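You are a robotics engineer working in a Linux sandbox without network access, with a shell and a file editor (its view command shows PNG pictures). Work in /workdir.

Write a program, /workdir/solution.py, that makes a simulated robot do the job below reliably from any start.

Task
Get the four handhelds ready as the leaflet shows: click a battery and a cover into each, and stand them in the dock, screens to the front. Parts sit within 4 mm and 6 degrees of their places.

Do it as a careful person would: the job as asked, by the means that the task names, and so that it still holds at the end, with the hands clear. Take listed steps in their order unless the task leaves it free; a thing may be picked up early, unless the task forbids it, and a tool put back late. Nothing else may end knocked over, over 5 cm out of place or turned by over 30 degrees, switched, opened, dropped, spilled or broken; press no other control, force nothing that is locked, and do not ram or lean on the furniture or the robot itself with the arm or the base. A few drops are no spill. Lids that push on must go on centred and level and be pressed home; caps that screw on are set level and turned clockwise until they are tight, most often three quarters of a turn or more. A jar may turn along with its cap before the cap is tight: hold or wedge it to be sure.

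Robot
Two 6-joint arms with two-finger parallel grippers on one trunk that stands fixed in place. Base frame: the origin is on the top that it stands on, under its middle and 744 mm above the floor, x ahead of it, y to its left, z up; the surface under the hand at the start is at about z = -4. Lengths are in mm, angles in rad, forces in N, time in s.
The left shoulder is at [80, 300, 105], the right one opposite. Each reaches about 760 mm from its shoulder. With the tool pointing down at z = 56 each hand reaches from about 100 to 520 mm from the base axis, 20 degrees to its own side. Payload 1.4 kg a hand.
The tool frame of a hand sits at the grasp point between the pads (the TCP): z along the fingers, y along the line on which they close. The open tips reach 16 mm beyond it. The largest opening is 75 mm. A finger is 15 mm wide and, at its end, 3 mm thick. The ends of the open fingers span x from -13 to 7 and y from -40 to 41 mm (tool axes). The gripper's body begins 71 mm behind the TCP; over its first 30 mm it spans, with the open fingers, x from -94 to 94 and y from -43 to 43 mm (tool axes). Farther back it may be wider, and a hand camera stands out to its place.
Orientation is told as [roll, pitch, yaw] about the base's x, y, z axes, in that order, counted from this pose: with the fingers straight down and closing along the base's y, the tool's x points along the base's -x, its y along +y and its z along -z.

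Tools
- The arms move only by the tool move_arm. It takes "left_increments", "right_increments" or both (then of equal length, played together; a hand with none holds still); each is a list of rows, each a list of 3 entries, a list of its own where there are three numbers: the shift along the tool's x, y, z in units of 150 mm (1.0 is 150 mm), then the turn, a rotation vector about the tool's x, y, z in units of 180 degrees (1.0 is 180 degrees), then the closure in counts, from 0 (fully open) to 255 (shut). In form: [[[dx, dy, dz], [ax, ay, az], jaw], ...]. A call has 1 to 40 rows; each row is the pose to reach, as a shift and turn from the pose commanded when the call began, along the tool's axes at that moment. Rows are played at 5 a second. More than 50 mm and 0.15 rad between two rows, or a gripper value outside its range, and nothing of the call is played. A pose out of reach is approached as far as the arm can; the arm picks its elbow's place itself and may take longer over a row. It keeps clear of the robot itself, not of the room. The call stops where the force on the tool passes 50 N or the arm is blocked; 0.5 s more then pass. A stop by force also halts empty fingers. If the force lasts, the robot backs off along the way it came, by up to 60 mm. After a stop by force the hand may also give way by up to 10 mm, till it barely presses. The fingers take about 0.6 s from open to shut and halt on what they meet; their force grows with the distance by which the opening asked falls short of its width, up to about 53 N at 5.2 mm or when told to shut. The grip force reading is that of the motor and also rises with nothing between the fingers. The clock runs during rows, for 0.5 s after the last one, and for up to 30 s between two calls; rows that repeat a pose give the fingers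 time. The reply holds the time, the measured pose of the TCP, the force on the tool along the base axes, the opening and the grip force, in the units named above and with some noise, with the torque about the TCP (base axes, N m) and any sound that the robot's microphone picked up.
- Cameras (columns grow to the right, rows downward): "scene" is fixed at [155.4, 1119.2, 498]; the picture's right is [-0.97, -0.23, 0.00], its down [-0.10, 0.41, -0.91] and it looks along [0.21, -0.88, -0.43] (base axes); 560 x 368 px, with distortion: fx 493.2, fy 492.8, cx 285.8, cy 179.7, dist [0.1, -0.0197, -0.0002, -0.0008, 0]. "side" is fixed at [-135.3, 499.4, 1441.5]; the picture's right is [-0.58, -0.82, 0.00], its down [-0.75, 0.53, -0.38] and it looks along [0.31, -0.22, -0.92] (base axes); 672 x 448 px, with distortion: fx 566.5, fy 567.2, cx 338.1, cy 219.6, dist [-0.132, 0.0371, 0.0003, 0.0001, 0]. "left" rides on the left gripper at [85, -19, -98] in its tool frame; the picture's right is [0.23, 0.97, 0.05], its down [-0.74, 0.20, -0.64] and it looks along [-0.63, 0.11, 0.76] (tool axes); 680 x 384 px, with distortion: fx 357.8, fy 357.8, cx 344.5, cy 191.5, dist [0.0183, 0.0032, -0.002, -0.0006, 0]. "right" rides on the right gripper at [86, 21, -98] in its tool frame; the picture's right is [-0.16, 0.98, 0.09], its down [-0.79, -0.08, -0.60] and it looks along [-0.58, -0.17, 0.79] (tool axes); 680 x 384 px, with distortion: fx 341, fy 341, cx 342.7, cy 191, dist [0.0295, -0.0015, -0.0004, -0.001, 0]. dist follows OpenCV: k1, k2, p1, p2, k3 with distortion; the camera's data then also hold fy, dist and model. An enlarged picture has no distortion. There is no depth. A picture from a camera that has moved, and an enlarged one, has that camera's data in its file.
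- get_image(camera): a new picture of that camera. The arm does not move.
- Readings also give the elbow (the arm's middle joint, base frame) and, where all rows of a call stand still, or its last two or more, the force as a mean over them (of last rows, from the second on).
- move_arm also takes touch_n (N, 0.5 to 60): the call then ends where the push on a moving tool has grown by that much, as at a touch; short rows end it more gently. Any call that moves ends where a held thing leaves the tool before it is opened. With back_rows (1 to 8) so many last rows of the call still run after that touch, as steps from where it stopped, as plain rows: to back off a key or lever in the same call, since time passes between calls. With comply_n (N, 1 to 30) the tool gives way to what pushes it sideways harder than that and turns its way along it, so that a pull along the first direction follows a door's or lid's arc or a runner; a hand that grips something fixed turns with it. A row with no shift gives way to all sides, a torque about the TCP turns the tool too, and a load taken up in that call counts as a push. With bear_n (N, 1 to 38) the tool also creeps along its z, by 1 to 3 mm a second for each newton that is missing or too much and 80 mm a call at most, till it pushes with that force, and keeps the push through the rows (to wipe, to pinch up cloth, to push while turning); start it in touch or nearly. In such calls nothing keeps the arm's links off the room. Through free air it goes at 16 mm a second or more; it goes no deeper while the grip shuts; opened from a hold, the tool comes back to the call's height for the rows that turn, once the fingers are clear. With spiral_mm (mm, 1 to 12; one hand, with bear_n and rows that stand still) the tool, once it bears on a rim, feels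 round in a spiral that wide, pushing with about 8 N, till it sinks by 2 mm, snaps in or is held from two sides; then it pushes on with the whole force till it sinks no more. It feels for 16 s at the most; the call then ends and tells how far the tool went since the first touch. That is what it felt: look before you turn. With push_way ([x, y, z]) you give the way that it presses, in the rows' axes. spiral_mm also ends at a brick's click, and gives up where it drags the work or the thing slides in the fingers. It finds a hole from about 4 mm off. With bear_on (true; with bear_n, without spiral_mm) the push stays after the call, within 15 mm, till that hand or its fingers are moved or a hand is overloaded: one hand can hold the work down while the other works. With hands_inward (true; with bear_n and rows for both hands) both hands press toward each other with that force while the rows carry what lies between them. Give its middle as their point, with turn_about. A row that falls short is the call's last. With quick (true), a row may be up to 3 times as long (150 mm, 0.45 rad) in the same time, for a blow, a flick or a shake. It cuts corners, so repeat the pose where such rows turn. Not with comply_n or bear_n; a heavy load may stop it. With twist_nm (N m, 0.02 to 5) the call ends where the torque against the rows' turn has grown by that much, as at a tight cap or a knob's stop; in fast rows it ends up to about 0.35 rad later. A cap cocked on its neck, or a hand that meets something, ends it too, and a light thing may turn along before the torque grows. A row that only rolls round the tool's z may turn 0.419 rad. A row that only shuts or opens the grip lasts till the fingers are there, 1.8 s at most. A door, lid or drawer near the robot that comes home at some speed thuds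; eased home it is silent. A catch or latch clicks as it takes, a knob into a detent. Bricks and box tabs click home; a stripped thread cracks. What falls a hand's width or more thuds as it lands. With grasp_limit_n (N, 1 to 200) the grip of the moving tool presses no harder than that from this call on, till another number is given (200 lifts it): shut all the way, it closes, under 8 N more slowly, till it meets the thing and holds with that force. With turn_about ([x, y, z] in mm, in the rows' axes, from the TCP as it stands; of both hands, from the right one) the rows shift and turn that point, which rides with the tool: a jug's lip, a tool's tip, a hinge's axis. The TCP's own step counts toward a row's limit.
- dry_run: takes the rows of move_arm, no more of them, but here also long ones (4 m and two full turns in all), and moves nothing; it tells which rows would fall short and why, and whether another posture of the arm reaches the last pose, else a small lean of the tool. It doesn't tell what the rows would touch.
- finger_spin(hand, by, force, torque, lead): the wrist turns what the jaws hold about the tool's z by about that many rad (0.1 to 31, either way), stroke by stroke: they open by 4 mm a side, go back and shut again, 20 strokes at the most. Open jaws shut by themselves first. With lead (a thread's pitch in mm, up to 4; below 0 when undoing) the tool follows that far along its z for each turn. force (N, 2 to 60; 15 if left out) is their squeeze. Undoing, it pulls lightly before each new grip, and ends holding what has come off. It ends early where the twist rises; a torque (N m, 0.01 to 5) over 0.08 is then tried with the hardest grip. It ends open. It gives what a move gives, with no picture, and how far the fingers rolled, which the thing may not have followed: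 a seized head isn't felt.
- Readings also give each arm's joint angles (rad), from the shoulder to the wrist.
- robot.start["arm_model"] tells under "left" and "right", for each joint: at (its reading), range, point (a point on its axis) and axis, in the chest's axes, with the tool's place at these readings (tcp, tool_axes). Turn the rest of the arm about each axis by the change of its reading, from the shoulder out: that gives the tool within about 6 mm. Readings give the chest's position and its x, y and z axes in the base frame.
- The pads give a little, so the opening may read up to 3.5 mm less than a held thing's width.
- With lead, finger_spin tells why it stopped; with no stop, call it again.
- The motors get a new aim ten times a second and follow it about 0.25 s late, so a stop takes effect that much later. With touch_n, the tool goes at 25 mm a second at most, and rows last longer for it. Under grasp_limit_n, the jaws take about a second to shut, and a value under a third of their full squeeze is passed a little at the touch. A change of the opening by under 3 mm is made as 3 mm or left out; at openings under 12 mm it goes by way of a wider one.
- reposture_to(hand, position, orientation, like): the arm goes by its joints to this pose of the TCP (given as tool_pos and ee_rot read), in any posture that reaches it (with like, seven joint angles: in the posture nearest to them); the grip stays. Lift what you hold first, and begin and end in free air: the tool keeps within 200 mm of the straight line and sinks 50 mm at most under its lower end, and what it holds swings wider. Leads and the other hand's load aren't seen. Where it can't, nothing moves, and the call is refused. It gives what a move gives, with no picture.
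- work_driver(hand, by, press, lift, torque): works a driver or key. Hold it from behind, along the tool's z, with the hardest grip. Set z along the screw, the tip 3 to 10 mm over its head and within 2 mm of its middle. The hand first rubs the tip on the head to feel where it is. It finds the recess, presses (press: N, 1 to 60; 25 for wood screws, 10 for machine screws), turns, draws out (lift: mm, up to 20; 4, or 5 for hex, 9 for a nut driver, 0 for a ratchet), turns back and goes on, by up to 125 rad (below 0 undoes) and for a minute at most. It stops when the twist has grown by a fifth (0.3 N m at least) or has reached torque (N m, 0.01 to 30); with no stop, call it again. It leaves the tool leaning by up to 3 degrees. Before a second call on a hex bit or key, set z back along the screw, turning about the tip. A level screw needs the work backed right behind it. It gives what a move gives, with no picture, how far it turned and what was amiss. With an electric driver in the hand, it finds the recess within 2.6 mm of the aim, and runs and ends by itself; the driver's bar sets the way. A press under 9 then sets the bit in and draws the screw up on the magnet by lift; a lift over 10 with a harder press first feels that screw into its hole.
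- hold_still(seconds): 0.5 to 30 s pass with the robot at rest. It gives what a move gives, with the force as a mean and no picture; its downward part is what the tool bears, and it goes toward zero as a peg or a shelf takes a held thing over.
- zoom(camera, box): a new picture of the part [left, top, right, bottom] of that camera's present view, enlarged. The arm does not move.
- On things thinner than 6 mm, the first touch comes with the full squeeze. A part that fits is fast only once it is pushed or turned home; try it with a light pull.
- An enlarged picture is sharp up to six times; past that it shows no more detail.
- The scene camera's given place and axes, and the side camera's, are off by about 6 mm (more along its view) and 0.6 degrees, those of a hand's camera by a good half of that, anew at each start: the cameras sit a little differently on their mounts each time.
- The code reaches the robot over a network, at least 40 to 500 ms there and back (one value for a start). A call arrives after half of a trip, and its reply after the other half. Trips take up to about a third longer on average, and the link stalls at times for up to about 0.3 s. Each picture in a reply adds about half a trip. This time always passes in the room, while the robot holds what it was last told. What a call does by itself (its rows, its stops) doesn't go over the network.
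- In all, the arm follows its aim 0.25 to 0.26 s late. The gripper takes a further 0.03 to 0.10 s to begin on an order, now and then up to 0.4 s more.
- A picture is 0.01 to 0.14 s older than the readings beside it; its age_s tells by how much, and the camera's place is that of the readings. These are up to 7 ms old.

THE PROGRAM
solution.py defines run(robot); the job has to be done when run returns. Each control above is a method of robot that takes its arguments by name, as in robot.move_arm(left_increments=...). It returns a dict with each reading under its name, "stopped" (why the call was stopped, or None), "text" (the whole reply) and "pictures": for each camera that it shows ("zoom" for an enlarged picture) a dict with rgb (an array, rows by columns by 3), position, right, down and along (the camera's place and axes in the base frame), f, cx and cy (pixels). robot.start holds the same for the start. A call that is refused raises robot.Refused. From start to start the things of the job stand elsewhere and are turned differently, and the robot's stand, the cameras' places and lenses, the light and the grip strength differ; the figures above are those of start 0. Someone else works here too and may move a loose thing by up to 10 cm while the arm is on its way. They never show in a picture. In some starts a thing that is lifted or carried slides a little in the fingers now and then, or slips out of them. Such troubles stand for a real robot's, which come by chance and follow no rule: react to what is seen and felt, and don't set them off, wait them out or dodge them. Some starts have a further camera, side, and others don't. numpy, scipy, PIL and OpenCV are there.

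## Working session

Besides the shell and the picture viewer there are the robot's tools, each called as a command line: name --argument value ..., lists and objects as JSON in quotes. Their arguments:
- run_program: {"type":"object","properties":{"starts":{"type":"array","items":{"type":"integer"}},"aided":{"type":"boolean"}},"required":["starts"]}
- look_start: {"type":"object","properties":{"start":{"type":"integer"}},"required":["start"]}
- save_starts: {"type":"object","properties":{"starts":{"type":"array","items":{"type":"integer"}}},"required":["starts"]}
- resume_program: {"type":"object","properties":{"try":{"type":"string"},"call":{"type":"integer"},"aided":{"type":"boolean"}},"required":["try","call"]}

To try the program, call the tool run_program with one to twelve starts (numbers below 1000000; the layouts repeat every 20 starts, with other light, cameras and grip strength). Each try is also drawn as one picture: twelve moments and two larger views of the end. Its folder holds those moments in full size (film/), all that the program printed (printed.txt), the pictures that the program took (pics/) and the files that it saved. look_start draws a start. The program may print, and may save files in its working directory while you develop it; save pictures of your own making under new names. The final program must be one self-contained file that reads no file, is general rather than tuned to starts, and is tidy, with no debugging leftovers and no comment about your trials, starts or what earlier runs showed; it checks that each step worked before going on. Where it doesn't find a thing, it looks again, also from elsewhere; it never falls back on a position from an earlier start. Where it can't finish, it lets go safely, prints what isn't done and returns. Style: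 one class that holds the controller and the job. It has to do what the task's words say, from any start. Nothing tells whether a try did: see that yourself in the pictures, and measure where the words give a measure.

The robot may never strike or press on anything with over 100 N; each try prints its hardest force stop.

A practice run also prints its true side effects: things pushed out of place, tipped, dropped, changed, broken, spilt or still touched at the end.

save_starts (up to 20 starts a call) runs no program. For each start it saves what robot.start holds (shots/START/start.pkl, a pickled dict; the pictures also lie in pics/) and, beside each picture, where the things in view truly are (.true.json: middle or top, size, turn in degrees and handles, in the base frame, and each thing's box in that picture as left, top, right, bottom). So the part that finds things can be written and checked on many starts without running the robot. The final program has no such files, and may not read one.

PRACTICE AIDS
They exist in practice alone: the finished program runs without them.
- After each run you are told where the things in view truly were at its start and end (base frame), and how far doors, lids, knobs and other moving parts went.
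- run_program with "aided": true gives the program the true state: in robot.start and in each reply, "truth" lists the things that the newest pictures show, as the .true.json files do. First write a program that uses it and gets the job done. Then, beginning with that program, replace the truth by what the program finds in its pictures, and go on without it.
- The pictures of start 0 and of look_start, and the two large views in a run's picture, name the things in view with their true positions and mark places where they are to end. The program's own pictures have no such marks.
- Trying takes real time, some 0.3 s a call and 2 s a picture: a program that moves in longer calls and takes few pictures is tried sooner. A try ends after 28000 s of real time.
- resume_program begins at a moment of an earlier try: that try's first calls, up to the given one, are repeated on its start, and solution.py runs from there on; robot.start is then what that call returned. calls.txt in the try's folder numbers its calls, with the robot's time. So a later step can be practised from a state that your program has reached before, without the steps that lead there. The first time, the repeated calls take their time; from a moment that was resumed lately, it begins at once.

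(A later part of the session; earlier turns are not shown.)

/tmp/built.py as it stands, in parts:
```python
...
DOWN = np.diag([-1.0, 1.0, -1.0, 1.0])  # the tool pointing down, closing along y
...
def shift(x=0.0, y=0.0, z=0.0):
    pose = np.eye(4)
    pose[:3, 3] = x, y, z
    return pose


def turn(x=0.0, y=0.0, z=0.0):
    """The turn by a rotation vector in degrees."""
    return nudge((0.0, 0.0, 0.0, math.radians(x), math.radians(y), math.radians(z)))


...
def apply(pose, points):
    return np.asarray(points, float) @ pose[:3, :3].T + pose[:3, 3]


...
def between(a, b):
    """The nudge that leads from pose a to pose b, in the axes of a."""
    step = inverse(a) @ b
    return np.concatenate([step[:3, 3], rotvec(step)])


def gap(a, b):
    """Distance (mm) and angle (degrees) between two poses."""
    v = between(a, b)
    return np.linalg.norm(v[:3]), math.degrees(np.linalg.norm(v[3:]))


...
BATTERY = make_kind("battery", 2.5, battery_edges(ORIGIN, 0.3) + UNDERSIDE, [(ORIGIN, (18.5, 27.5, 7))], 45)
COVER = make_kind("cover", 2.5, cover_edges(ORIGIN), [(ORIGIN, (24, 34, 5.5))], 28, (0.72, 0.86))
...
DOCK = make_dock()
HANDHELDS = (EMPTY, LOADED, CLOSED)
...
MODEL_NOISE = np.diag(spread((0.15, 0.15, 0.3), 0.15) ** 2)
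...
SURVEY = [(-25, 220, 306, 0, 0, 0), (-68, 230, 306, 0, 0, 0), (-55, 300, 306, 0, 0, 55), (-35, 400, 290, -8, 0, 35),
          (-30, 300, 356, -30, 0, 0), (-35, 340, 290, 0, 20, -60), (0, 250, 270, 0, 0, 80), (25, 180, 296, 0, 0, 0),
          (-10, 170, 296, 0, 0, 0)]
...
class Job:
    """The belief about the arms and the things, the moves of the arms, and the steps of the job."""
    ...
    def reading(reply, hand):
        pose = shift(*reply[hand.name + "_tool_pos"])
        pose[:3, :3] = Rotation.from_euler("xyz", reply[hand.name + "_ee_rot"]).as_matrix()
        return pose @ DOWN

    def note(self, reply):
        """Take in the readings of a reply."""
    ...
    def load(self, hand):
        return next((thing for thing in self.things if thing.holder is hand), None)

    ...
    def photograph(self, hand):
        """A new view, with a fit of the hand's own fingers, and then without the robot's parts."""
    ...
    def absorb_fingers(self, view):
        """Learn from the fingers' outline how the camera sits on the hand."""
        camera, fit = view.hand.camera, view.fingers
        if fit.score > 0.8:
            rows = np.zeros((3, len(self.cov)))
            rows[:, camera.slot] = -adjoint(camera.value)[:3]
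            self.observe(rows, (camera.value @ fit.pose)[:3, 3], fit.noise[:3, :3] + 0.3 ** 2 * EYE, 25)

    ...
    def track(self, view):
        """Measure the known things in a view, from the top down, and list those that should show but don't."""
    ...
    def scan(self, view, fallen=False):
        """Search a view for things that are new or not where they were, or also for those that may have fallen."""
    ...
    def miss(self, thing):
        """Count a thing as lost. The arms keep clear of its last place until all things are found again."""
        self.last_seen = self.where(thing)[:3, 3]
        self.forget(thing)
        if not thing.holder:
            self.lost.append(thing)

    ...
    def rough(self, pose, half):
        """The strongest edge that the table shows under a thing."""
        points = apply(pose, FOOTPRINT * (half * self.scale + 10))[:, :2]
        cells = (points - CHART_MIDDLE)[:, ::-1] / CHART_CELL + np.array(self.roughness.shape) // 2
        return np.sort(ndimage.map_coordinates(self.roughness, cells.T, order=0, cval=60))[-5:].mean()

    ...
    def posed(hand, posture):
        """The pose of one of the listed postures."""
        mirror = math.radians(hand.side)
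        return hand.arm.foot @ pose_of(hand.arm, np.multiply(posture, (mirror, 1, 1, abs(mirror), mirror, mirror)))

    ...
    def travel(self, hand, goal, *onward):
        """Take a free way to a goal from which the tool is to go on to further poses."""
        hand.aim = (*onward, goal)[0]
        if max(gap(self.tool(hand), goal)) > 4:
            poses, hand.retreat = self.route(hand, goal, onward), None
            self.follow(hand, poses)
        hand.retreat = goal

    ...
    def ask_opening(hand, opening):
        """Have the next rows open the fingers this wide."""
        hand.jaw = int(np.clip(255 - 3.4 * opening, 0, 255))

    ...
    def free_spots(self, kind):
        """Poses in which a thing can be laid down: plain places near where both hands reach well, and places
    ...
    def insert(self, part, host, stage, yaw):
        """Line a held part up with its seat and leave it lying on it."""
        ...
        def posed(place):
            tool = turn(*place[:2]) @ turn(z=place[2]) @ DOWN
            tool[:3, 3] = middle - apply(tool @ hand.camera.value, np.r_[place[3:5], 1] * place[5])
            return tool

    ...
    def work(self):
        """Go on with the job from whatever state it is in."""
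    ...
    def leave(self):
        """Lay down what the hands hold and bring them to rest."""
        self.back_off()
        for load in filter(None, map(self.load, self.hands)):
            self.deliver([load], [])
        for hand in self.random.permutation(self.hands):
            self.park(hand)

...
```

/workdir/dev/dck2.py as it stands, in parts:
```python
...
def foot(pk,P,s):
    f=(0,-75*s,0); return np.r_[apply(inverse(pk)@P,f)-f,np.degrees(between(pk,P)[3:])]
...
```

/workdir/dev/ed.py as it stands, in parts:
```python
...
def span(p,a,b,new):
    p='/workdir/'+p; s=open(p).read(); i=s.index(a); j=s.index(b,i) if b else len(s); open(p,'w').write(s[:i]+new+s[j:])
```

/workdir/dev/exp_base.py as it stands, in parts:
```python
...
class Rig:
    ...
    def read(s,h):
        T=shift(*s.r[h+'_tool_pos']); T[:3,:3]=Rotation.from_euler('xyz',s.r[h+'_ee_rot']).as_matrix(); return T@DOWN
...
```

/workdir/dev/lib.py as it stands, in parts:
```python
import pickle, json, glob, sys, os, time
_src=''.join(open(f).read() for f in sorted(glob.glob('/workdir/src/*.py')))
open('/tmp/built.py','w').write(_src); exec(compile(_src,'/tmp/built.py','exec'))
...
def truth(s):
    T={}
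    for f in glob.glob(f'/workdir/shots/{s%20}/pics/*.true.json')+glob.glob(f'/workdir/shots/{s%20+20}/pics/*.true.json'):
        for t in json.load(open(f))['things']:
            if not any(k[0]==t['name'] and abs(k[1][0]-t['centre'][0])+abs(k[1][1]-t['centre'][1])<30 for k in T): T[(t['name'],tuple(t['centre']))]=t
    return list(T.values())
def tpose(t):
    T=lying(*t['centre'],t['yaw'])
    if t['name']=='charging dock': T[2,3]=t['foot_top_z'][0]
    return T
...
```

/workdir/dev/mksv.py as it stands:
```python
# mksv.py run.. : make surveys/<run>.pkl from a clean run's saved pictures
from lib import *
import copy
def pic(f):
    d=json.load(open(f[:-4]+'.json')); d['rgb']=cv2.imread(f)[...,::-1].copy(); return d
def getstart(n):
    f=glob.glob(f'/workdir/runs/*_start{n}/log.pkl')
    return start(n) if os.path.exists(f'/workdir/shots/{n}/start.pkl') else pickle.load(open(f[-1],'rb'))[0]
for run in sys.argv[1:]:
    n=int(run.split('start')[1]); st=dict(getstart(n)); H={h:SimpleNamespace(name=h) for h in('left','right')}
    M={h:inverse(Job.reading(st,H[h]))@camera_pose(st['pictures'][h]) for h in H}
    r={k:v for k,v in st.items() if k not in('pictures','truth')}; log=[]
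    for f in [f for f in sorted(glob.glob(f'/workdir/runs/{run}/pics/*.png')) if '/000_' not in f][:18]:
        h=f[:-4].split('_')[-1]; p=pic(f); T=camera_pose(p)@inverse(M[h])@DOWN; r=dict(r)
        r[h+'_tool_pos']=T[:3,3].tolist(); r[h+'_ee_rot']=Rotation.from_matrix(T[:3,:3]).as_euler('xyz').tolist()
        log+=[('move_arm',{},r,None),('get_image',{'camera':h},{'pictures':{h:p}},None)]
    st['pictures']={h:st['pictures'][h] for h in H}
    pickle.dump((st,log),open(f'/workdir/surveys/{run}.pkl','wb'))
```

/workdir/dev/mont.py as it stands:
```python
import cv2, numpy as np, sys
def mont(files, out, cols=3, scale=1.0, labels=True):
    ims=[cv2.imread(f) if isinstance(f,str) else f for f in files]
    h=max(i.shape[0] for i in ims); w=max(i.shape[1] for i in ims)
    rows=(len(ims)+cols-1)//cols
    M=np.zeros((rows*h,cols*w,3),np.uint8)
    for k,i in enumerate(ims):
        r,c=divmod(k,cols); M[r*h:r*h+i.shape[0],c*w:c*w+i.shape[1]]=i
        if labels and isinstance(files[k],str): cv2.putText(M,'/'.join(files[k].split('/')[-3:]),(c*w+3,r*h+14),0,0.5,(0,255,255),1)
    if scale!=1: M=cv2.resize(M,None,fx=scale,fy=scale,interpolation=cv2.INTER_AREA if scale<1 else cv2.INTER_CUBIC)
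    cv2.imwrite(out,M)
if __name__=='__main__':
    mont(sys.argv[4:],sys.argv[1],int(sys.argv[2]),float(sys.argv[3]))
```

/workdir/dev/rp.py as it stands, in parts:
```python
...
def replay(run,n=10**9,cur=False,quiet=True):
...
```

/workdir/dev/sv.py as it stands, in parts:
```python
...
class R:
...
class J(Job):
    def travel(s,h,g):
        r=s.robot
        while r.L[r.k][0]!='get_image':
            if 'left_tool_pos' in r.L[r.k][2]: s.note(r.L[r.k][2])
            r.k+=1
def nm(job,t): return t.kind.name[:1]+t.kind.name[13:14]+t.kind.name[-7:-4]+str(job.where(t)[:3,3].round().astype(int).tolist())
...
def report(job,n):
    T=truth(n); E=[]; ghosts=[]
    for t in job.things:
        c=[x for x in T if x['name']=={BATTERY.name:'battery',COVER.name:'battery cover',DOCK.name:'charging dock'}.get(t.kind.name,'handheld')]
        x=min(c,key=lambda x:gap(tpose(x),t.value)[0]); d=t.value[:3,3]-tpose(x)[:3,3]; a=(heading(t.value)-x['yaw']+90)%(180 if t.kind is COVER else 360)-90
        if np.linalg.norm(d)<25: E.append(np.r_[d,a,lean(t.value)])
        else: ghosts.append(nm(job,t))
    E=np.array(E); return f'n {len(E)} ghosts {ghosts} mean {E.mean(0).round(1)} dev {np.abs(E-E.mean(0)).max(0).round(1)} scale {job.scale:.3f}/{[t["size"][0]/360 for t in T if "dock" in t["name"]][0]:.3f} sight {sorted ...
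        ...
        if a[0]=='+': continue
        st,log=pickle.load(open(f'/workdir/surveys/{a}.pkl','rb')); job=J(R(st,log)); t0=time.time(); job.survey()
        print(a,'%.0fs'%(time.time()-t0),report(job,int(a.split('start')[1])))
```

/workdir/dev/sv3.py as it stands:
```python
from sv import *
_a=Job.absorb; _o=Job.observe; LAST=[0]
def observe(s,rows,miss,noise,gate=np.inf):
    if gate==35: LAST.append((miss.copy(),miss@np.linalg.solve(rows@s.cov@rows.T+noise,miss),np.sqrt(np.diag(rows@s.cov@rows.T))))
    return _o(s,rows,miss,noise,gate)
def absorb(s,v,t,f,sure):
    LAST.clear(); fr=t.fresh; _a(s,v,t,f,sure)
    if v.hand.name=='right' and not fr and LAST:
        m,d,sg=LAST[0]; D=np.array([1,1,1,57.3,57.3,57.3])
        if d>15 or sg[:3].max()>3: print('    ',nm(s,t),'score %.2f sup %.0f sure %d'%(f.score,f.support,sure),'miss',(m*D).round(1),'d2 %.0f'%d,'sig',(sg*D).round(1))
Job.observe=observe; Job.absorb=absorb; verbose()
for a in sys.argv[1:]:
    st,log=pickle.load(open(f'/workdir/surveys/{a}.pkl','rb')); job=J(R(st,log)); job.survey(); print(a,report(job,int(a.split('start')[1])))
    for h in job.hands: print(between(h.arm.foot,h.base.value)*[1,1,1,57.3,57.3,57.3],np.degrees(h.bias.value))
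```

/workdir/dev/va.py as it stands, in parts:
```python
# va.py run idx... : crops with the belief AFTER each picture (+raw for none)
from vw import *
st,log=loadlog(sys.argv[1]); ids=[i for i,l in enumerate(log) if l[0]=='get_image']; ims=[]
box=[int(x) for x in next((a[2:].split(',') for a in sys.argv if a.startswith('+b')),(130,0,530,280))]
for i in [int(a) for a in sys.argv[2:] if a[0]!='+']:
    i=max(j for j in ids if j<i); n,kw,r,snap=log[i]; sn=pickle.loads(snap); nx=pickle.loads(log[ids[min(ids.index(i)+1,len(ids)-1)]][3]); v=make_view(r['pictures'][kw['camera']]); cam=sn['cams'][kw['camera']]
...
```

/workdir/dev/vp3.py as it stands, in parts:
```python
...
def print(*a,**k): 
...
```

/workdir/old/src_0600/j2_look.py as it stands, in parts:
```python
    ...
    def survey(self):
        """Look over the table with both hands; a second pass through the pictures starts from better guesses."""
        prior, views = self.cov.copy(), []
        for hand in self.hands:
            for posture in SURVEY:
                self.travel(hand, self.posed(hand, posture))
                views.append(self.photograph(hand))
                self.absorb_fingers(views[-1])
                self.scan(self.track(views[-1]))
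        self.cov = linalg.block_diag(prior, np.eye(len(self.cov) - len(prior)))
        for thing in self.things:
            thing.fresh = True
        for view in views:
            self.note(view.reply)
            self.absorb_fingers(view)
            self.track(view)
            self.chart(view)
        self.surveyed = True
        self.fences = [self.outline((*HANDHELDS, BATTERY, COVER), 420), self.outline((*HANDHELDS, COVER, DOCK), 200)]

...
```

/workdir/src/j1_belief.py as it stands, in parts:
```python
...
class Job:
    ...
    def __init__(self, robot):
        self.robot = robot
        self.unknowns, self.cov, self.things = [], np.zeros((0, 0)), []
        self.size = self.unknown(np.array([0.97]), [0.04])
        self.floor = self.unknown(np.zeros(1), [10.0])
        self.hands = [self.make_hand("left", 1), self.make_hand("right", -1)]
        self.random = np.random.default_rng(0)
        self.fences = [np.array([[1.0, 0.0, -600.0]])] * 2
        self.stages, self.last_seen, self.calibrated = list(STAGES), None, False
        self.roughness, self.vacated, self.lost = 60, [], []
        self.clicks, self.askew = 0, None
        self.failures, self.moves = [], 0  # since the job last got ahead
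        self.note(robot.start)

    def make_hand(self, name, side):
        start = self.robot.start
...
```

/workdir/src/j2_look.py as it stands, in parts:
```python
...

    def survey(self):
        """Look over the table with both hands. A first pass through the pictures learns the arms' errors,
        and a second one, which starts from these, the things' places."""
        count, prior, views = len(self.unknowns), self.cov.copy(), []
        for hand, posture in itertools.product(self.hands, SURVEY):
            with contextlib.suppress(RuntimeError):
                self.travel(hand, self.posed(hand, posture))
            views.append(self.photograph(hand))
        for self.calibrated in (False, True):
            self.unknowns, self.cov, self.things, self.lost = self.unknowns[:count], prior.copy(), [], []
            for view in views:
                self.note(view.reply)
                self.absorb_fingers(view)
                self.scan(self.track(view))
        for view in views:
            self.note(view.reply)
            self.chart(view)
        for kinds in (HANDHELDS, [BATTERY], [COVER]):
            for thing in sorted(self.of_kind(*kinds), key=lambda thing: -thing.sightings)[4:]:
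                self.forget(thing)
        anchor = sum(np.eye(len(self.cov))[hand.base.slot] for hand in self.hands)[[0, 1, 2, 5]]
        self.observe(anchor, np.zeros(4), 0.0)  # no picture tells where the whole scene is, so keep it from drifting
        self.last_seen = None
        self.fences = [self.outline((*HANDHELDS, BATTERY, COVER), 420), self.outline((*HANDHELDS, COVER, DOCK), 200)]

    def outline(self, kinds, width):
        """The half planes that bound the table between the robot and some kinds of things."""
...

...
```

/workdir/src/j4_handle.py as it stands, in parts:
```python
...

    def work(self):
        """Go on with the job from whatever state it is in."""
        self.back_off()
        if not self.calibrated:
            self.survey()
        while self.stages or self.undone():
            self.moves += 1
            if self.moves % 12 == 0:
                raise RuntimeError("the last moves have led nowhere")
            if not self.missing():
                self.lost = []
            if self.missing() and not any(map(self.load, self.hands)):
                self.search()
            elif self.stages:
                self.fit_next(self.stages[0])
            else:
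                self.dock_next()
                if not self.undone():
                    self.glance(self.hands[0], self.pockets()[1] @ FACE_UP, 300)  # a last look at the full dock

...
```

View /workdir/dev/m1.png

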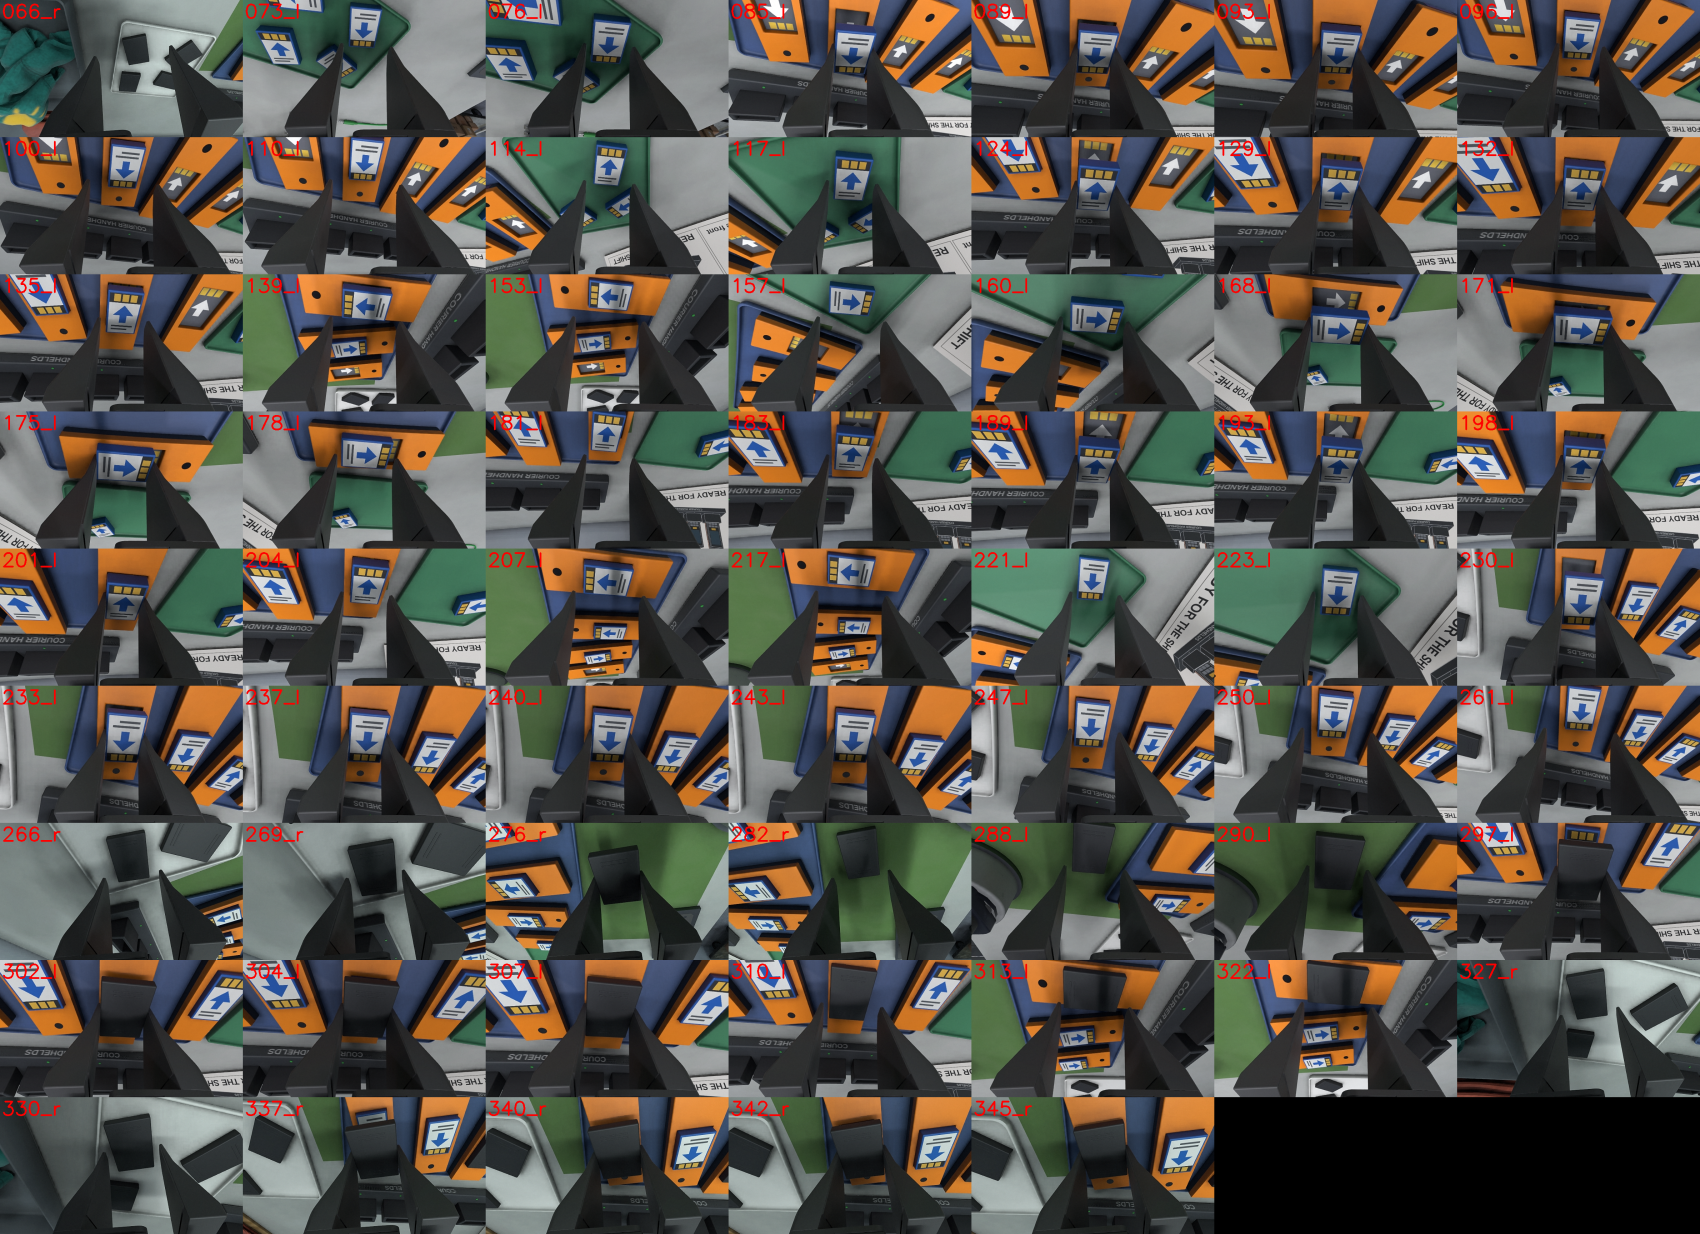

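```bash
cd /workdir/dev && cat ed.py && cat > /tmp/e.py <<'EOF'
import sys; sys.path.insert(0,'/workdir/dev')
import glob
def sub(a,b):
    hits=[f for f in sorted(glob.glob('/workdir/src/*.py')) if a in open(f).read()]
    assert len(hits)==1 and open(hits[0]).read().count(a)==1,(hits,a)
    s=open(hits[0]).read(); open(hits[0],'w').write(s.replace(a,b))
sub('''    def survey(self):
        """Look over the table with both hands. A first pass through the pictures learns the arms' errors,
        and a second one, which starts from these, the things' places."""
        count, prior, views = len(self.unknowns), self.cov.copy(), []
        for hand, posture in itertools.product(self.hands, SURVEY):
            with contextlib.suppress(RuntimeError):
                self.travel(hand, self.posed(hand, posture))
            views.append(self.photograph(hand))
        for self.calibrated in (False, True):
            self.unknowns, self.cov, self.things, self.lost = self.unknowns[:count], prior.copy(), [], []
            for view in views:
                self.note(view.reply)
                self.absorb_fingers(view)
                self.scan(self.track(view))
        for view in views:
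''','''    def digest(self, views):
        """Find all things anew in some views."""
        self.things, self.lost = [], []
        for view in views:
            self.note(view.reply)
            self.absorb_fingers(view)
            self.scan(self.track(view))
        return self.things

    def calibrate(self, views):
        """Learn each arm's errors from its own views, and then how the arms stand to each other from the things
        that both have seen."""
        found = [self.digest([view for view in views if view.hand is hand]) for hand in self.hands]
        for a, b in sorted(itertools.product(*found), key=lambda pair: -pair[0].sightings * pair[1].sightings):
            if a.kind is b.kind and np.less(gap(a.value, b.value), (50, 10)).all():
                rows = np.eye(len(self.cov))
                self.observe(rows[a.slot] - rows[b.slot], between(a.value, b.value), MODEL_NOISE, 35)

    def survey(self):
        """Look over the table with both hands. A first pass through the pictures learns the arms' errors,
        and a second one, which starts from these, the things' places."""
        views = []
        for hand, posture in itertools.product(self.hands, SURVEY):
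            self.ask_opening(hand, 75)
            with contextlib.suppress(RuntimeError):
                self.travel(hand, self.posed(hand, posture))
            views.append(self.photograph(hand))
        for self.calibrated, learn in ((False, self.calibrate), (True, self.digest)):
            self.unknowns, self.cov = (part.copy() for part in self.prior)
            learn(views)
        for view in views:
''')
sub('''        self.note(robot.start)
''','''        self.note(robot.start)
        self.prior = self.unknowns.copy(), self.cov.copy()
''')
EOF
python /tmp/e.py; export OMP_NUM_THREADS=1 OPENBLAS_NUM_THREADS=1; python mksv.py $(cd ../runs; ls -d 033_start1[45]? 034_start15?); python sv3.py 035_start861346 | grep -v '^l ' | cut -c1-200
```

```text
def sub(p,*pairs):
    p='/workdir/'+p; s=open(p).read()
    for a,b in pairs:
        assert a in s,(p,a); s=s.replace(a,b)
    open(p,'w').write(s)
def span(p,a,b,new):
    p='/workdir/'+p; s=open(p).read(); i=s.index(a); j=s.index(b,i) if b else len(s); open(p,'w').write(s[:i]+new+s[j:])
r 0 missed new hobat[208, -55, 20] hobat[211, 30, 20] cc[308, -178, 15] cc[314, -251, 16] 1.2s
     hobat[201, -56, 21] score 1.00 sup 95 sure 1 miss [-0.3 -3.5  0.7  0.3  0.9 -0.6] d2 2 sig [6.5 6.7 2.8 0.5 0.8 0.4]
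r 3 missed new cc[202, -186, 15] 1.9s
r 4 missed new hobat[208, 115, 20] cc[213, -260, 15] 1.9s
r 1 missed new 1.6s
r 0 missed new d[408, 52, 6] 1.3s
r 4 missed new 0.8s
r 2 missed new 0.8s
r 3 missed new 1.2s
r 4 missed new 1.2s
     hobat[203, 117, 22] score 1.00 sup 15 sure 0 miss [ 0.1  3.3 -1.7  0.1 -0.1  0.1] d2 0 sig [17.4 29.  19.3  3.3  3.1  3.1]
     hobat[206, -54, 22] score 1.00 sup 138 sure 1 miss [ 0.1 -0.3  0.8 -0.1  0.8  0.3] d2 7 sig [4.3 3.9 3.8 1.1 0.8 1.1]
r 4 missed new cc[317, -247, 17] cc[308, -174, 16] 1.1s
     hobat[204, 201, 22] score 0.98 sup 43 sure 0 miss [ 0.7 -0.9 -0.4  0.  -0.1 -0.2] d2 0 sig [4.1 3.2 5.  0.4 0.6 0.3]
r 6 missed new cc[207, -184, 16] 1.2s
r 6 missed new cc[211, -259, 16] 1.1s
r 2 missed new 0.8s
r 1 missed new 0.6s
r 4 missed new 0.9s
r 2 missed new 0.9s
r 3 missed new 1.2s
r 4 missed new 1.3s
035_start861346 n 13 ghosts [] mean [-7.8  0.   9.3  0.4  0.2] dev [2.9 0.8 0.4 0.5 1.1] scale 0.993/0.994 sight [2, 2, 3] leads [   0. -200. -200.]
[ 8.88 -0.59  0.56  0.16 -1.28  0.27] [-0.01  0.55 -0.16  4.1  -0.19 -0.2 ]
[ 6.    0.05  1.5  -0.19 -0.46  0.1 ] [ 0.    0.33 -0.95  3.54 -0.51 -3.15]
```

```bash
cd /workdir/dev && cat > sv4.py <<'EOF'
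# sv4.py stress names.. : survey replay with extra arm errors put into the readings; prints residuals after a rigid fit
from sv import *
import zlib
def disturb(st,log,k,seed):
    rng=np.random.default_rng(seed); out=[]
    D={h:(shift(rng.normal()*9*k,rng.normal()*2*k,0),turn(z=rng.normal()*2*k)) for h in('left','right')}
    for l in log:
        r=dict(l[2])
        if 'left_tool_pos' in r:
            for h,(A,B) in D.items():
                T=A@Job.reading(r,SimpleNamespace(name=h))@B@DOWN; r[h+'_tool_pos']=T[:3,3].tolist(); r[h+'_ee_rot']=Rotation.from_matrix(T[:3,:3]).as_euler('xyz').tolist()
        out.append((l[0],l[1],r))
    return out,D['right'][0][0,3]-D['left'][0][0,3]
def rep(job,n):
    T=truth(n); A=[];B=[];ghosts=[];ang=[]
    for t in job.things:
        c=[x for x in T if x['name']=={BATTERY.name:'battery',COVER.name:'battery cover',DOCK.name:'charging dock'}.get(t.kind.name,'handheld')]
        x=min(c,key=lambda x:gap(tpose(x),t.value)[0])
        if gap(tpose(x),t.value)[0]<42: A.append(t.value[:3,3]); B.append(tpose(x)[:3,3])
        else: ghosts.append(nm(job,t))
    A=np.array(A)-np.mean(A,0); B=np.array(B)-np.mean(B,0); E=Rotation.align_vectors(B,A)[0].apply(A)-B
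    return f'n {len(A)} dev {np.abs(E).max():.1f} dx {job.hands[1].base.value[0,3]-job.hands[0].base.value[0,3]:.0f} {ghosts or ""}'
if '+sure' in sys.argv:
    _a=Job.absorb; Job.absorb=lambda s,v,t,f,sure:_a(s,v,t,f,sure) if sure or s.calibrated else None
for a in sys.argv[2:]:
    if a[0]=='+': continue
    st,log=pickle.load(open(f'/workdir/surveys/{a}.pkl','rb')); log,dx=disturb(st,log,float(sys.argv[1]),zlib.crc32(a.encode())); job=J(R(st,log)); job.survey()
    print(a.split('start')[1],rep(job,int(a.split('start')[1])),'inj %.0f'%dx,flush=True)
EOF
export OMP_NUM_THREADS=1 OPENBLAS_NUM_THREADS=1; python sv4.py 1 $(ls ../surveys | sed 's/.pkl//') > /tmp/sv_stress.txt 2>&1; awk '{printf "%s | ", $0}' /tmp/sv_stress.txt
```

```text
Still running in the background as job /tmp/bash_jobs.1000/b20026a5cb00 (pid 13775).
```

```bash
sleep 570; awk '{printf "%s | ", $0}' /tmp/sv_stress.txt
```

```text
3 n 13 dev 1.3 dx -27  inj 25 | 3 n 5 dev 1.8 dx 2  inj -5 | 1 n 13 dev 0.6 dx 6  inj -19 | 13 n 13 dev 0.7 dx 1  inj 2 | 15 n 13 dev 1.7 dx 11  inj -20 | 6 n 13 dev 0.8 dx 2  inj -15 | 15 n 13 dev 1.9 dx 2  inj -10 | 2 n 13 dev 1.0 dx -27  inj 30 | 3 n 13 dev 1.0 dx -1  inj -4 | 6 n 13 dev 0.8 dx -17  inj 16 | 7 n 13 dev 2.0 dx -21  inj 23 | 8 n 12 dev 0.7 dx -16  inj 10 | 100 n 12 dev 22.8 dx -20  inj -22 | 50 n 13 dev 0.8 dx -13  inj 1 | 52 n 13 dev 1.4 dx -1  inj -1 | 54 n 13 dev 0.8 dx -5  inj 33 | 41 n 13 dev 1.2 dx -14  inj 5 | 45 n 13 dev 0.9 dx -17  inj 19 | 49 n 13 dev 0.7 dx -6  inj 14 | 51 n 13 dev 1.7 dx -6  inj 19 | 53 n 13 dev 1.1 dx 14  inj -19 | 54 n 13 dev 0.8 dx 5  inj 19 | 56 n 13 dev 1.2 dx -7  inj 2 | 57 n 13 dev 1.4 dx 4  inj 16 | 58 n 13 dev 1.2 dx 3  inj -22 | 59 n 13 dev 0.9 dx -15  inj 15 | 56 n 13 dev 1.0 dx -31  inj 31 | 59 n 13 dev 1.4 dx -4  inj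 -2 | 60 n 13 dev 0.8 dx -3  inj 9 | 61 n 13 dev 1.1 dx -11  inj 7 | 62 n 13 dev 1.5 dx -8  inj 14 | 63 n 13 dev 0.6 dx -1  inj 3 | 64 n 13 dev 0.6 dx -9  inj 6 | 65 n 13 dev 1.7 dx 12  inj -17 | 66 n 13 dev 0.7 dx -18  inj 19 | 67 n 13 dev 1.5 dx 1  inj -3 | 68 n 13 dev 0.8 dx -42  inj 40 | 69 n 13 dev 0.9 dx 15  inj -7 | 
```

```bash
cd /workdir/dev && export OMP_NUM_THREADS=1 OPENBLAS_NUM_THREADS=1; ls ../surveys | head -13 | tr '\n' ' '; sed -i "s/^if '+sure' in sys.argv:/if '+v' in sys.argv: verbose()\nif '+sure' in sys.argv:/" sv4.py; python sv4.py 1 021_start100 +v | cut -c1-170; python sv4.py 1 021_start100 +sure
```

```text
014_start3.pkl 015_start3.pkl 017_start1.pkl 017_start13.pkl 017_start15.pkl 017_start6.pkl 020_start15.pkl 020_start2.pkl 020_start3.pkl 020_start6.pkl 020_start7.pkl 020_start8.pkl 022_start100.pkl Traceback (most recent call last):
  File "/workdir/dev/sv4.py", line 28, in <module>
    st,log=pickle.load(open(f'/workdir/surveys/{a}.pkl','rb')); log,dx=disturb(st,log,float(sys.argv[1]),zlib.crc32(a.encode())); job=J(R(st,log)); job.survey()
                       ~~~~^^^^^^^^^^^^^^^^^^^^^^^^^^^^^^^^^^
FileNotFoundError: [Errno 2] No such file or directory: '/workdir/surveys/021_start100.pkl'
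Traceback (most recent call last):
  File "/workdir/dev/sv4.py", line 28, in <module>
    st,log=pickle.load(open(f'/workdir/surveys/{a}.pkl','rb')); log,dx=disturb(st,log,float(sys.argv[1]),zlib.crc32(a.encode())); job=J(R(st,log)); job.survey()
                       ~~~~^^^^^^^^^^^^^^^^^^^^^^^^^^^^^^^^^^
FileNotFoundError: [Errno 2] No such file or directory: '/workdir/surveys/021_start100.pkl'
```

```bash
cd /workdir/dev && export OMP_NUM_THREADS=1 OPENBLAS_NUM_THREADS=1; python sv4.py 1 022_start100 +v | cut -c1-170; python sv4.py 1 022_start100 +sure
```

```text
l 0 missed new hobat[286, 181, 12] hobat[276, 93, 13] bbat[285, 390, 9] bbat[277, 322, 9] bbat[366, 384, 9] 1.6s
l 2 missed new hobat[274, -10, 13] hobat[268, -79, 13] 1.5s
l 6 missed new 2.0s
l 2 missed new d[453, 38, -4] 1.8s
l 1 missed new 0.8s
l 3 missed new 1.3s
l 3 missed new bbat[377, 319, 10] 1.1s
l 6 missed new 1.0s
l 7 missed new 1.2s
r 0 missed new hobat[255, -79, 12] hobat[266, -10, 12] cc[273, -306, 7] cc[301, -220, 7] 2.1s
r 3 missed new hobat[246, 89, 13] 1.4s
r 5 missed new hobat[246, 178, 13] cc[186, -219, 8] 2.0s
r 1 missed new d[411, 38, -2] 1.5s
r 1 missed new 0.7s
r 5 missed new 1.1s
r 3 missed new cc[178, -303, 9] 1.1s
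r 3 missed new 1.1s
r 6 missed new 1.2s
l 0 missed new hobat[289, 178, 14] hobat[280, -10, 14] bbat[267, 318, 10] bbat[351, 387, 10] bbat[269, 386, 10] 1.7s
l 2 missed new hobat[273, -77, 14] 1.4s
l 5 missed new hobat[287, 90, 13] 2.2s
l 2 missed new d[453, 41, -1] 1.8s
l 1 missed new 0.8s
l 3 missed new 1.3s
l 3 missed new bbat[375, 320, 10] 1.1s
l 6 missed new 1.1s
l 7 missed new 1.2s
r 1 missed hobat[289, 86, 13] new hobat[228, -75, 13] cc[268, -299, 7] cc[288, -211, 7] 2.1s
r 2 missed new hobat[240, 93, 13] hobat[232, -5, 13] 1.5s
r 6 missed hobat[291, 174, 13] new hobat[242, 183, 13] cc[185, -214, 8] 1.4s
r 2 missed new 0.8s
r 1 missed bbat[378, 314, 10] new 0.8s
r 5 missed new 1.1s
r 3 missed new cc[176, -297, 9] 1.1s
r 3 missed new 1.1s
r 6 missed new 1.3s
100 n 12 dev 22.8 dx -20  inj -22
100 n 12 dev 16.0 dx -5  inj -22
```

```bash
cd /workdir/dev && export OMP_NUM_THREADS=1 OPENBLAS_NUM_THREADS=1; python - <<'EOF'
import sys,zlib; sys.argv=['x','1']
from sv4 import *
a='022_start100'; st,log=pickle.load(open(f'/workdir/surveys/{a}.pkl','rb')); log,dx=disturb(st,log,1,zlib.crc32(a.encode())); job=J(R(st,log))
D=np.array([1,1,1,57.3,57.3,57.3])
_s=Job.scan
def scan(s,v):
    _s(s,v); h=v.hand
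    if not s.calibrated: print(h.name[0],(between(h.arm.foot,h.base.value)*D).round(1),np.degrees(h.bias.value).round(1),np.sqrt(np.diag(s.cov)[h.base.slot][:2]).round(1))
Job.scan=scan
_o=Job.observe
def ob(s,rows,miss,noise,gate=np.inf):
    if noise is MODEL_NOISE: print('tie',(miss*D).round(1),'%.0f'%(miss@np.linalg.solve(rows@s.cov@rows.T+noise,miss)))
    return _o(s,rows,miss,noise,gate)
Job.observe=ob
_c=Job.calibrate
def cal(s,v): _c(s,v); print([h.base.value[0,3]-h.arm.foot[0,3] for h in s.hands]); sys.exit()
Job.calibrate=cal
job.survey()
EOF
```

```text
l [-0.5 -0.  -0.2  0.  -0.2 -0. ] [ 0.  -0.1 -0.  -1.4  2.1 -1. ] [9.8 4. ]
l [ 3.7 -3.9 -0.9  0.  -1.2 -0.2] [ 0.   0.2  0.2 -0.7  1.7  3.5] [6.  3.6]
l [ 4.8 -5.7 -0.8  0.  -1.2 -0.4] [ 0.   0.4  0.3 -0.9  2.1  4.2] [4.2 3.2]
l [ 3.8 -6.1 -0.8  0.  -1.  -0.4] [ 0.   0.4  0.2 -0.9  2.2  4.1] [4.  3.2]
l [ 4.2 -6.3 -0.9  0.1 -1.1 -0.5] [ 0.   0.4  0.2 -0.7  2.1  4.2] [3.9 3.2]
l [ 6.  -6.  -0.9  0.1 -1.2 -0.3] [ 0.   0.4 -0.  -0.4  2.1  4.2] [3.6 3.1]
l [ 6.4 -5.9 -0.9  0.  -1.2 -0.3] [ 0.   0.5  0.  -0.5  2.2  4.1] [3.4 3.1]
l [ 5.4 -5.7 -1.4  0.  -1.1 -0.4] [ 0.   0.5  0.1 -0.7  2.2  4.2] [3.2 3. ]
l [ 5.4 -5.6 -1.3  0.  -1.2 -0.3] [ 0.   0.5  0.1 -0.7  2.1  4.1] [3.1 2.9]
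r [-0.1 -0.   0.7  0.  -0.1  0. ] [ 0.  -0.1 -0.1  1.2 -1.7  1.3] [9.8 4. ]
r [-7.4 -0.6  0.8 -0.  -0.4 -0.4] [-0.  -0.1 -0.1  1.7 -2.  -4.3] [4.5 3.5]
r [-11.1  -0.2   0.3  -0.   -0.5  -0.4] [-0.  -0.  -0.1  1.6 -1.8 -4.1] [3.6 3.1]
r [-10.7  -1.6   0.5  -0.   -0.3  -0.4] [-0.   0.2 -0.2  1.4 -1.7 -4.5] [3.5 3. ]
r [-10.7  -1.6  -0.5  -0.1  -0.3  -0.4] [-0.   0.2 -0.2  1.6 -1.7 -4.5] [3.4 3. ]
r [-9.5 -2.  -0.2 -0.1 -0.3 -0.5] [-0.   0.1 -0.4  1.8 -1.8 -4.6] [3.2 2.9]
r [-9.2 -1.9 -0.4 -0.2 -0.4 -0.6] [-0.   0.3 -0.5  1.8 -1.8 -4.5] [3.2 2.9]
r [-8.9 -2.3 -0.3 -0.1 -0.4 -0.6] [-0.   0.4 -0.5  1.7 -1.8 -4.5] [3.1 2.9]
r [-9.2 -2.2 -0.3 -0.1 -0.5 -0.6] [-0.   0.5 -0.5  1.6 -1.8 -4.5] [3.  2.8]
tie [  9.9 -41.3   0.5  -0.    0.1  -0.4] 82
tie [  7.4 -40.6   0.    0.1   0.   -0.3] 76
tie [-5.3 41.2 -0.1 -0.  -0.1 -0.4] 78
tie [-8.2 41.9  0.2 -0.1 -0.1 -0.4] 78
tie [-6.1 40.8  0.2  0.1 -0.2 -0.5] 78
[np.float64(5.543228913580805), np.float64(-9.215930423093596)]
```

```bash
cd /workdir/dev && pkill -f sv4.py; export OMP_NUM_THREADS=1 OPENBLAS_NUM_THREADS=1; tail -n +39 /tmp/sv_stress.txt | awk '{printf "%s | ", $0}'; grep -ln "def calibrate" ../src/*.py; python - <<'EOF'
from ed import *
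span('src/j2_look.py','        found = [self.digest(','    def survey(self)','''        found = [self.digest([view for view in views if view.hand is hand]) for hand in self.hands]
        offsets = [b.value[:3, 3] - a.value[:3, 3] for a, b in itertools.product(*found) if a.kind is b.kind]
        offsets = [offset for offset in offsets if (np.abs(offset) < (70, 33, 25)).all()]
        for hand in self.hands if offsets else ():
            hand.base.value = shift(*np.median(offsets, axis=0) * hand.side / 2) @ hand.base.value

''')
EOF
python sv4.py 1 022_start100 035_start861346; python sv4.py 0 035_start861346; python sv4.py 1.3 $(ls ../surveys | sed 's/.pkl//' | tail -n +3) > /tmp/sv_stress.txt 2>&1 &
sleep 380
```

```text
140 n 12 dev 11.0 dx -6  inj -15 | 141 n 13 dev 0.7 dx -13  inj 7 | 142 n 13 dev 0.6 dx -13  inj 16 | ../src/j2_look.py
100 n 13 dev 0.6 dx 28  inj -22
861346 n 13 dev 0.7 dx -2  inj -3
861346 n 13 dev 0.7 dx -4  inj 0
```

```bash
cd /workdir/dev && export OMP_NUM_THREADS=1 OPENBLAS_NUM_THREADS=1; grep -n "self.fences\|self.calibrated" ../src/*.py | cut -c1-160; python - <<'EOF'
from ed import *
sub('src/j2_look.py',('''        views = []
        for hand, posture''','''        views, firm = [], [thing for thing in self.things if thing.firm]
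        for hand, posture'''),
('''        anchor = sum(''','''        for thing in self.things:
            thing.firm = any(old.kind is thing.kind and gap(old.value, thing.value)[0] < 40 for old in firm)
        anchor = sum('''),
('''        self.last_seen = None
        self.fences = [self.outline((*HANDHELDS, BATTERY, COVER), 420), self.outline((*HANDHELDS, COVER, DOCK), 200)]
''','''        self.last_seen = None
'''))
import glob
f=[f for f in glob.glob('/workdir/src/*.py') if 'def work(self)' in open(f).read()][0][9:]
sub(f,('''        if not self.calibrated:
            self.survey()
''','''        if not self.calibrated:
            self.survey()
            self.fences = self.outline((*HANDHELDS, BATTERY, COVER), 420), self.outline((*HANDHELDS, COVER, DOCK), 200)
        elif self.stages and len(self.failures) in (7, 14):  # the belief itself may be wrong
            self.leave()
            self.survey()
'''))
EOF
python va.py 036_start713461 400 406 412 415 422 425 +all +b0,0,680,384
```

```text
../src/j1_belief.py:34:        self.fences = [np.array([[1.0, 0.0, -600.0]])] * 2
../src/j1_belief.py:35:        self.stages, self.last_seen, self.calibrated = list(STAGES), None, False
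../src/j2_look.py:76:        pose, leeway = self.in_room(view, fit.pose), 8 if self.calibrated else 35
../src/j2_look.py:217:        for self.calibrated, learn in ((False, self.calibrate), (True, self.digest)):
../src/j2_look.py:229:        self.fences = [self.outline((*HANDHELDS, BATTERY, COVER), 420), self.outline((*HANDHELDS, COVER, DOCK), 200)]
../src/j3_move.py:31:        trays, dock = ((centres[:, :2] @ fence[:, :2].T + fence[:, 2]).max(1) for fence in self.fences)
../src/j4_handle.py:470:        if not self.calibrated:
```

View /workdir/dev/m1.png

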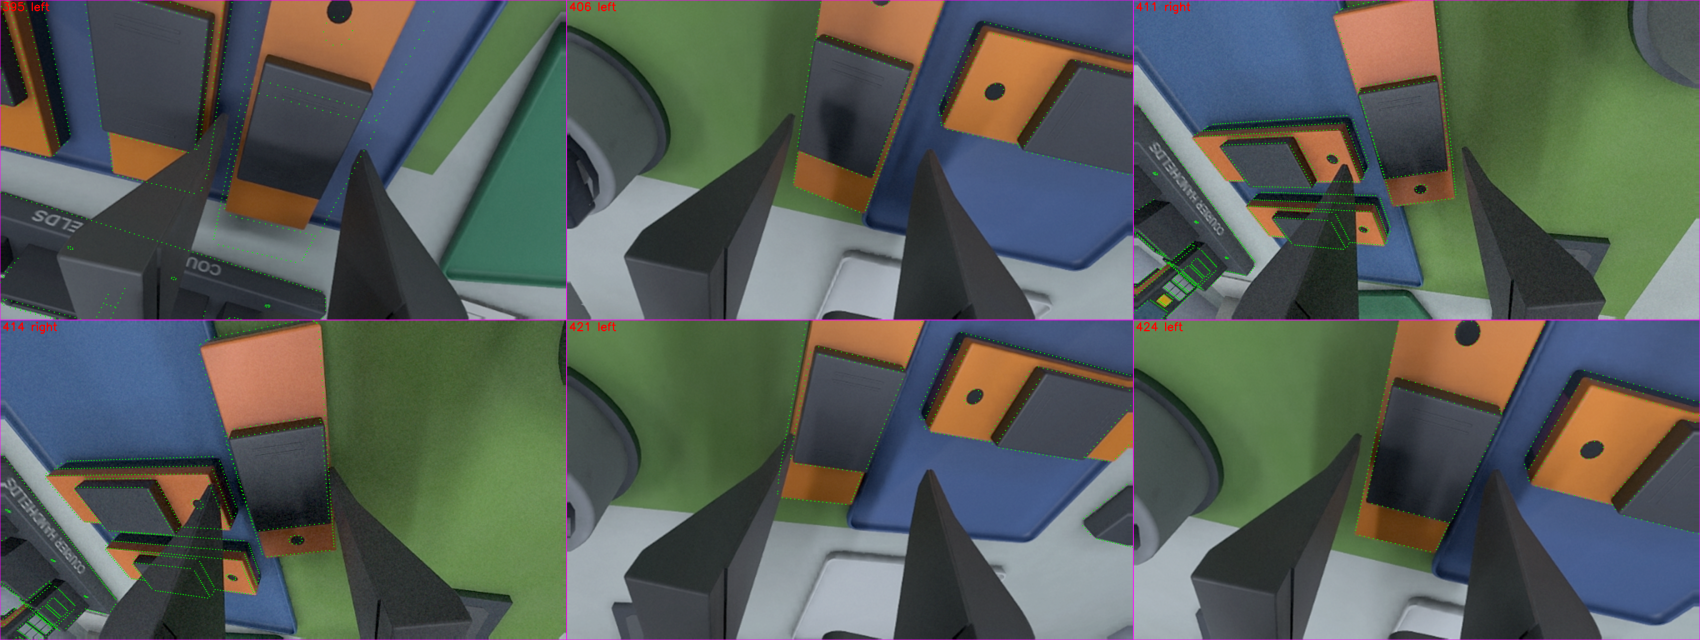

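```bash
cd /workdir/dev && export OMP_NUM_THREADS=1 OPENBLAS_NUM_THREADS=1; cat > sp.py <<'EOF'
from rp import *
import numpy as np, cv2
from mont import mont
ims=[]
for a in sys.argv[1:]:
    run,n=a.split(':'); G=replay(run,int(n)); s=G['job']
    for k in ('CLOSED','COVER'):
        sp=s.free_spots(G[k])[::4]; print(run,k,[(int(p[0,3]),int(p[1,3]),int(G['heading'](p)),int(s.rough(p,G[k].half))) for p in sp])
    ims.append(cv2.resize(cv2.applyColorMap(np.clip(s.roughness*4.2,0,255).astype(np.uint8),cv2.COLORMAP_JET),None,fx=2,fy=2,interpolation=0))
mont(ims,'m1.png',len(ims),1)
EOF
python sp.py 036_start713461:58 036_start654328:58
```

```text
036_start713461 CLOSED [(130, -150, 29, 17), (154, -150, 0, 18), (154, -150, 59, 19), (154, -180, 0, 17), (166, 60, 0, 30), (166, -150, 29, 21), (154, -210, 0, 17), (154, 90, 29, 29), (166, 90, 0, 29), (154, -180, 29, 23), (178, -210, 29, 22)]
036_start713461 COVER [(130, 90, 29, 6), (130, 90, 59, 8), (142, -90, 90, 14), (154, 0, 0, 22), (142, 120, 0, 7), (142, -120, 90, 11), (142, -120, 0, 4), (130, -120, 59, 9), (130, -120, 29, 9), (130, -120, 150, 7), (130, -120, 119, 9), (130, 120, 90, 11), (130, 120, 150, 8), (130, 120, 29, 8), (130, 120, 119, 10), (106, -120, 90, 11), (106, -120, 0, 11), (154, 30, 0, 22), (130, 120, 59, 14), (142, -150, 0, 5)]
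036_start654328 CLOSED [(142, 30, 0, 33), (154, 60, 0, 33), (142, 0, 150, 42), (166, 120, 150, 31), (178, 150, 150, 30)]
036_start654328 COVER [(142, 30, 0, 12), (142, 60, 0, 5), (142, 90, 150, 3), (142, 90, 119, 7), (142, 90, 29, 6), (142, 90, 0, 3), (142, 90, 90, 5), (142, 90, 59, 5), (142, 0, 0, 21), (142, 60, 29, 18), (142, -30, 0, 21), (154, 120, 119, 13), (142, 0, 150, 28), (166, 120, 150, 21), (130, -30, 150, 32), (142, -30, 59, 33), (142, -30, 119, 33), (154, 60, 119, 31), (142, -30, 90, 35), (154, -30, 29, 35)]
```

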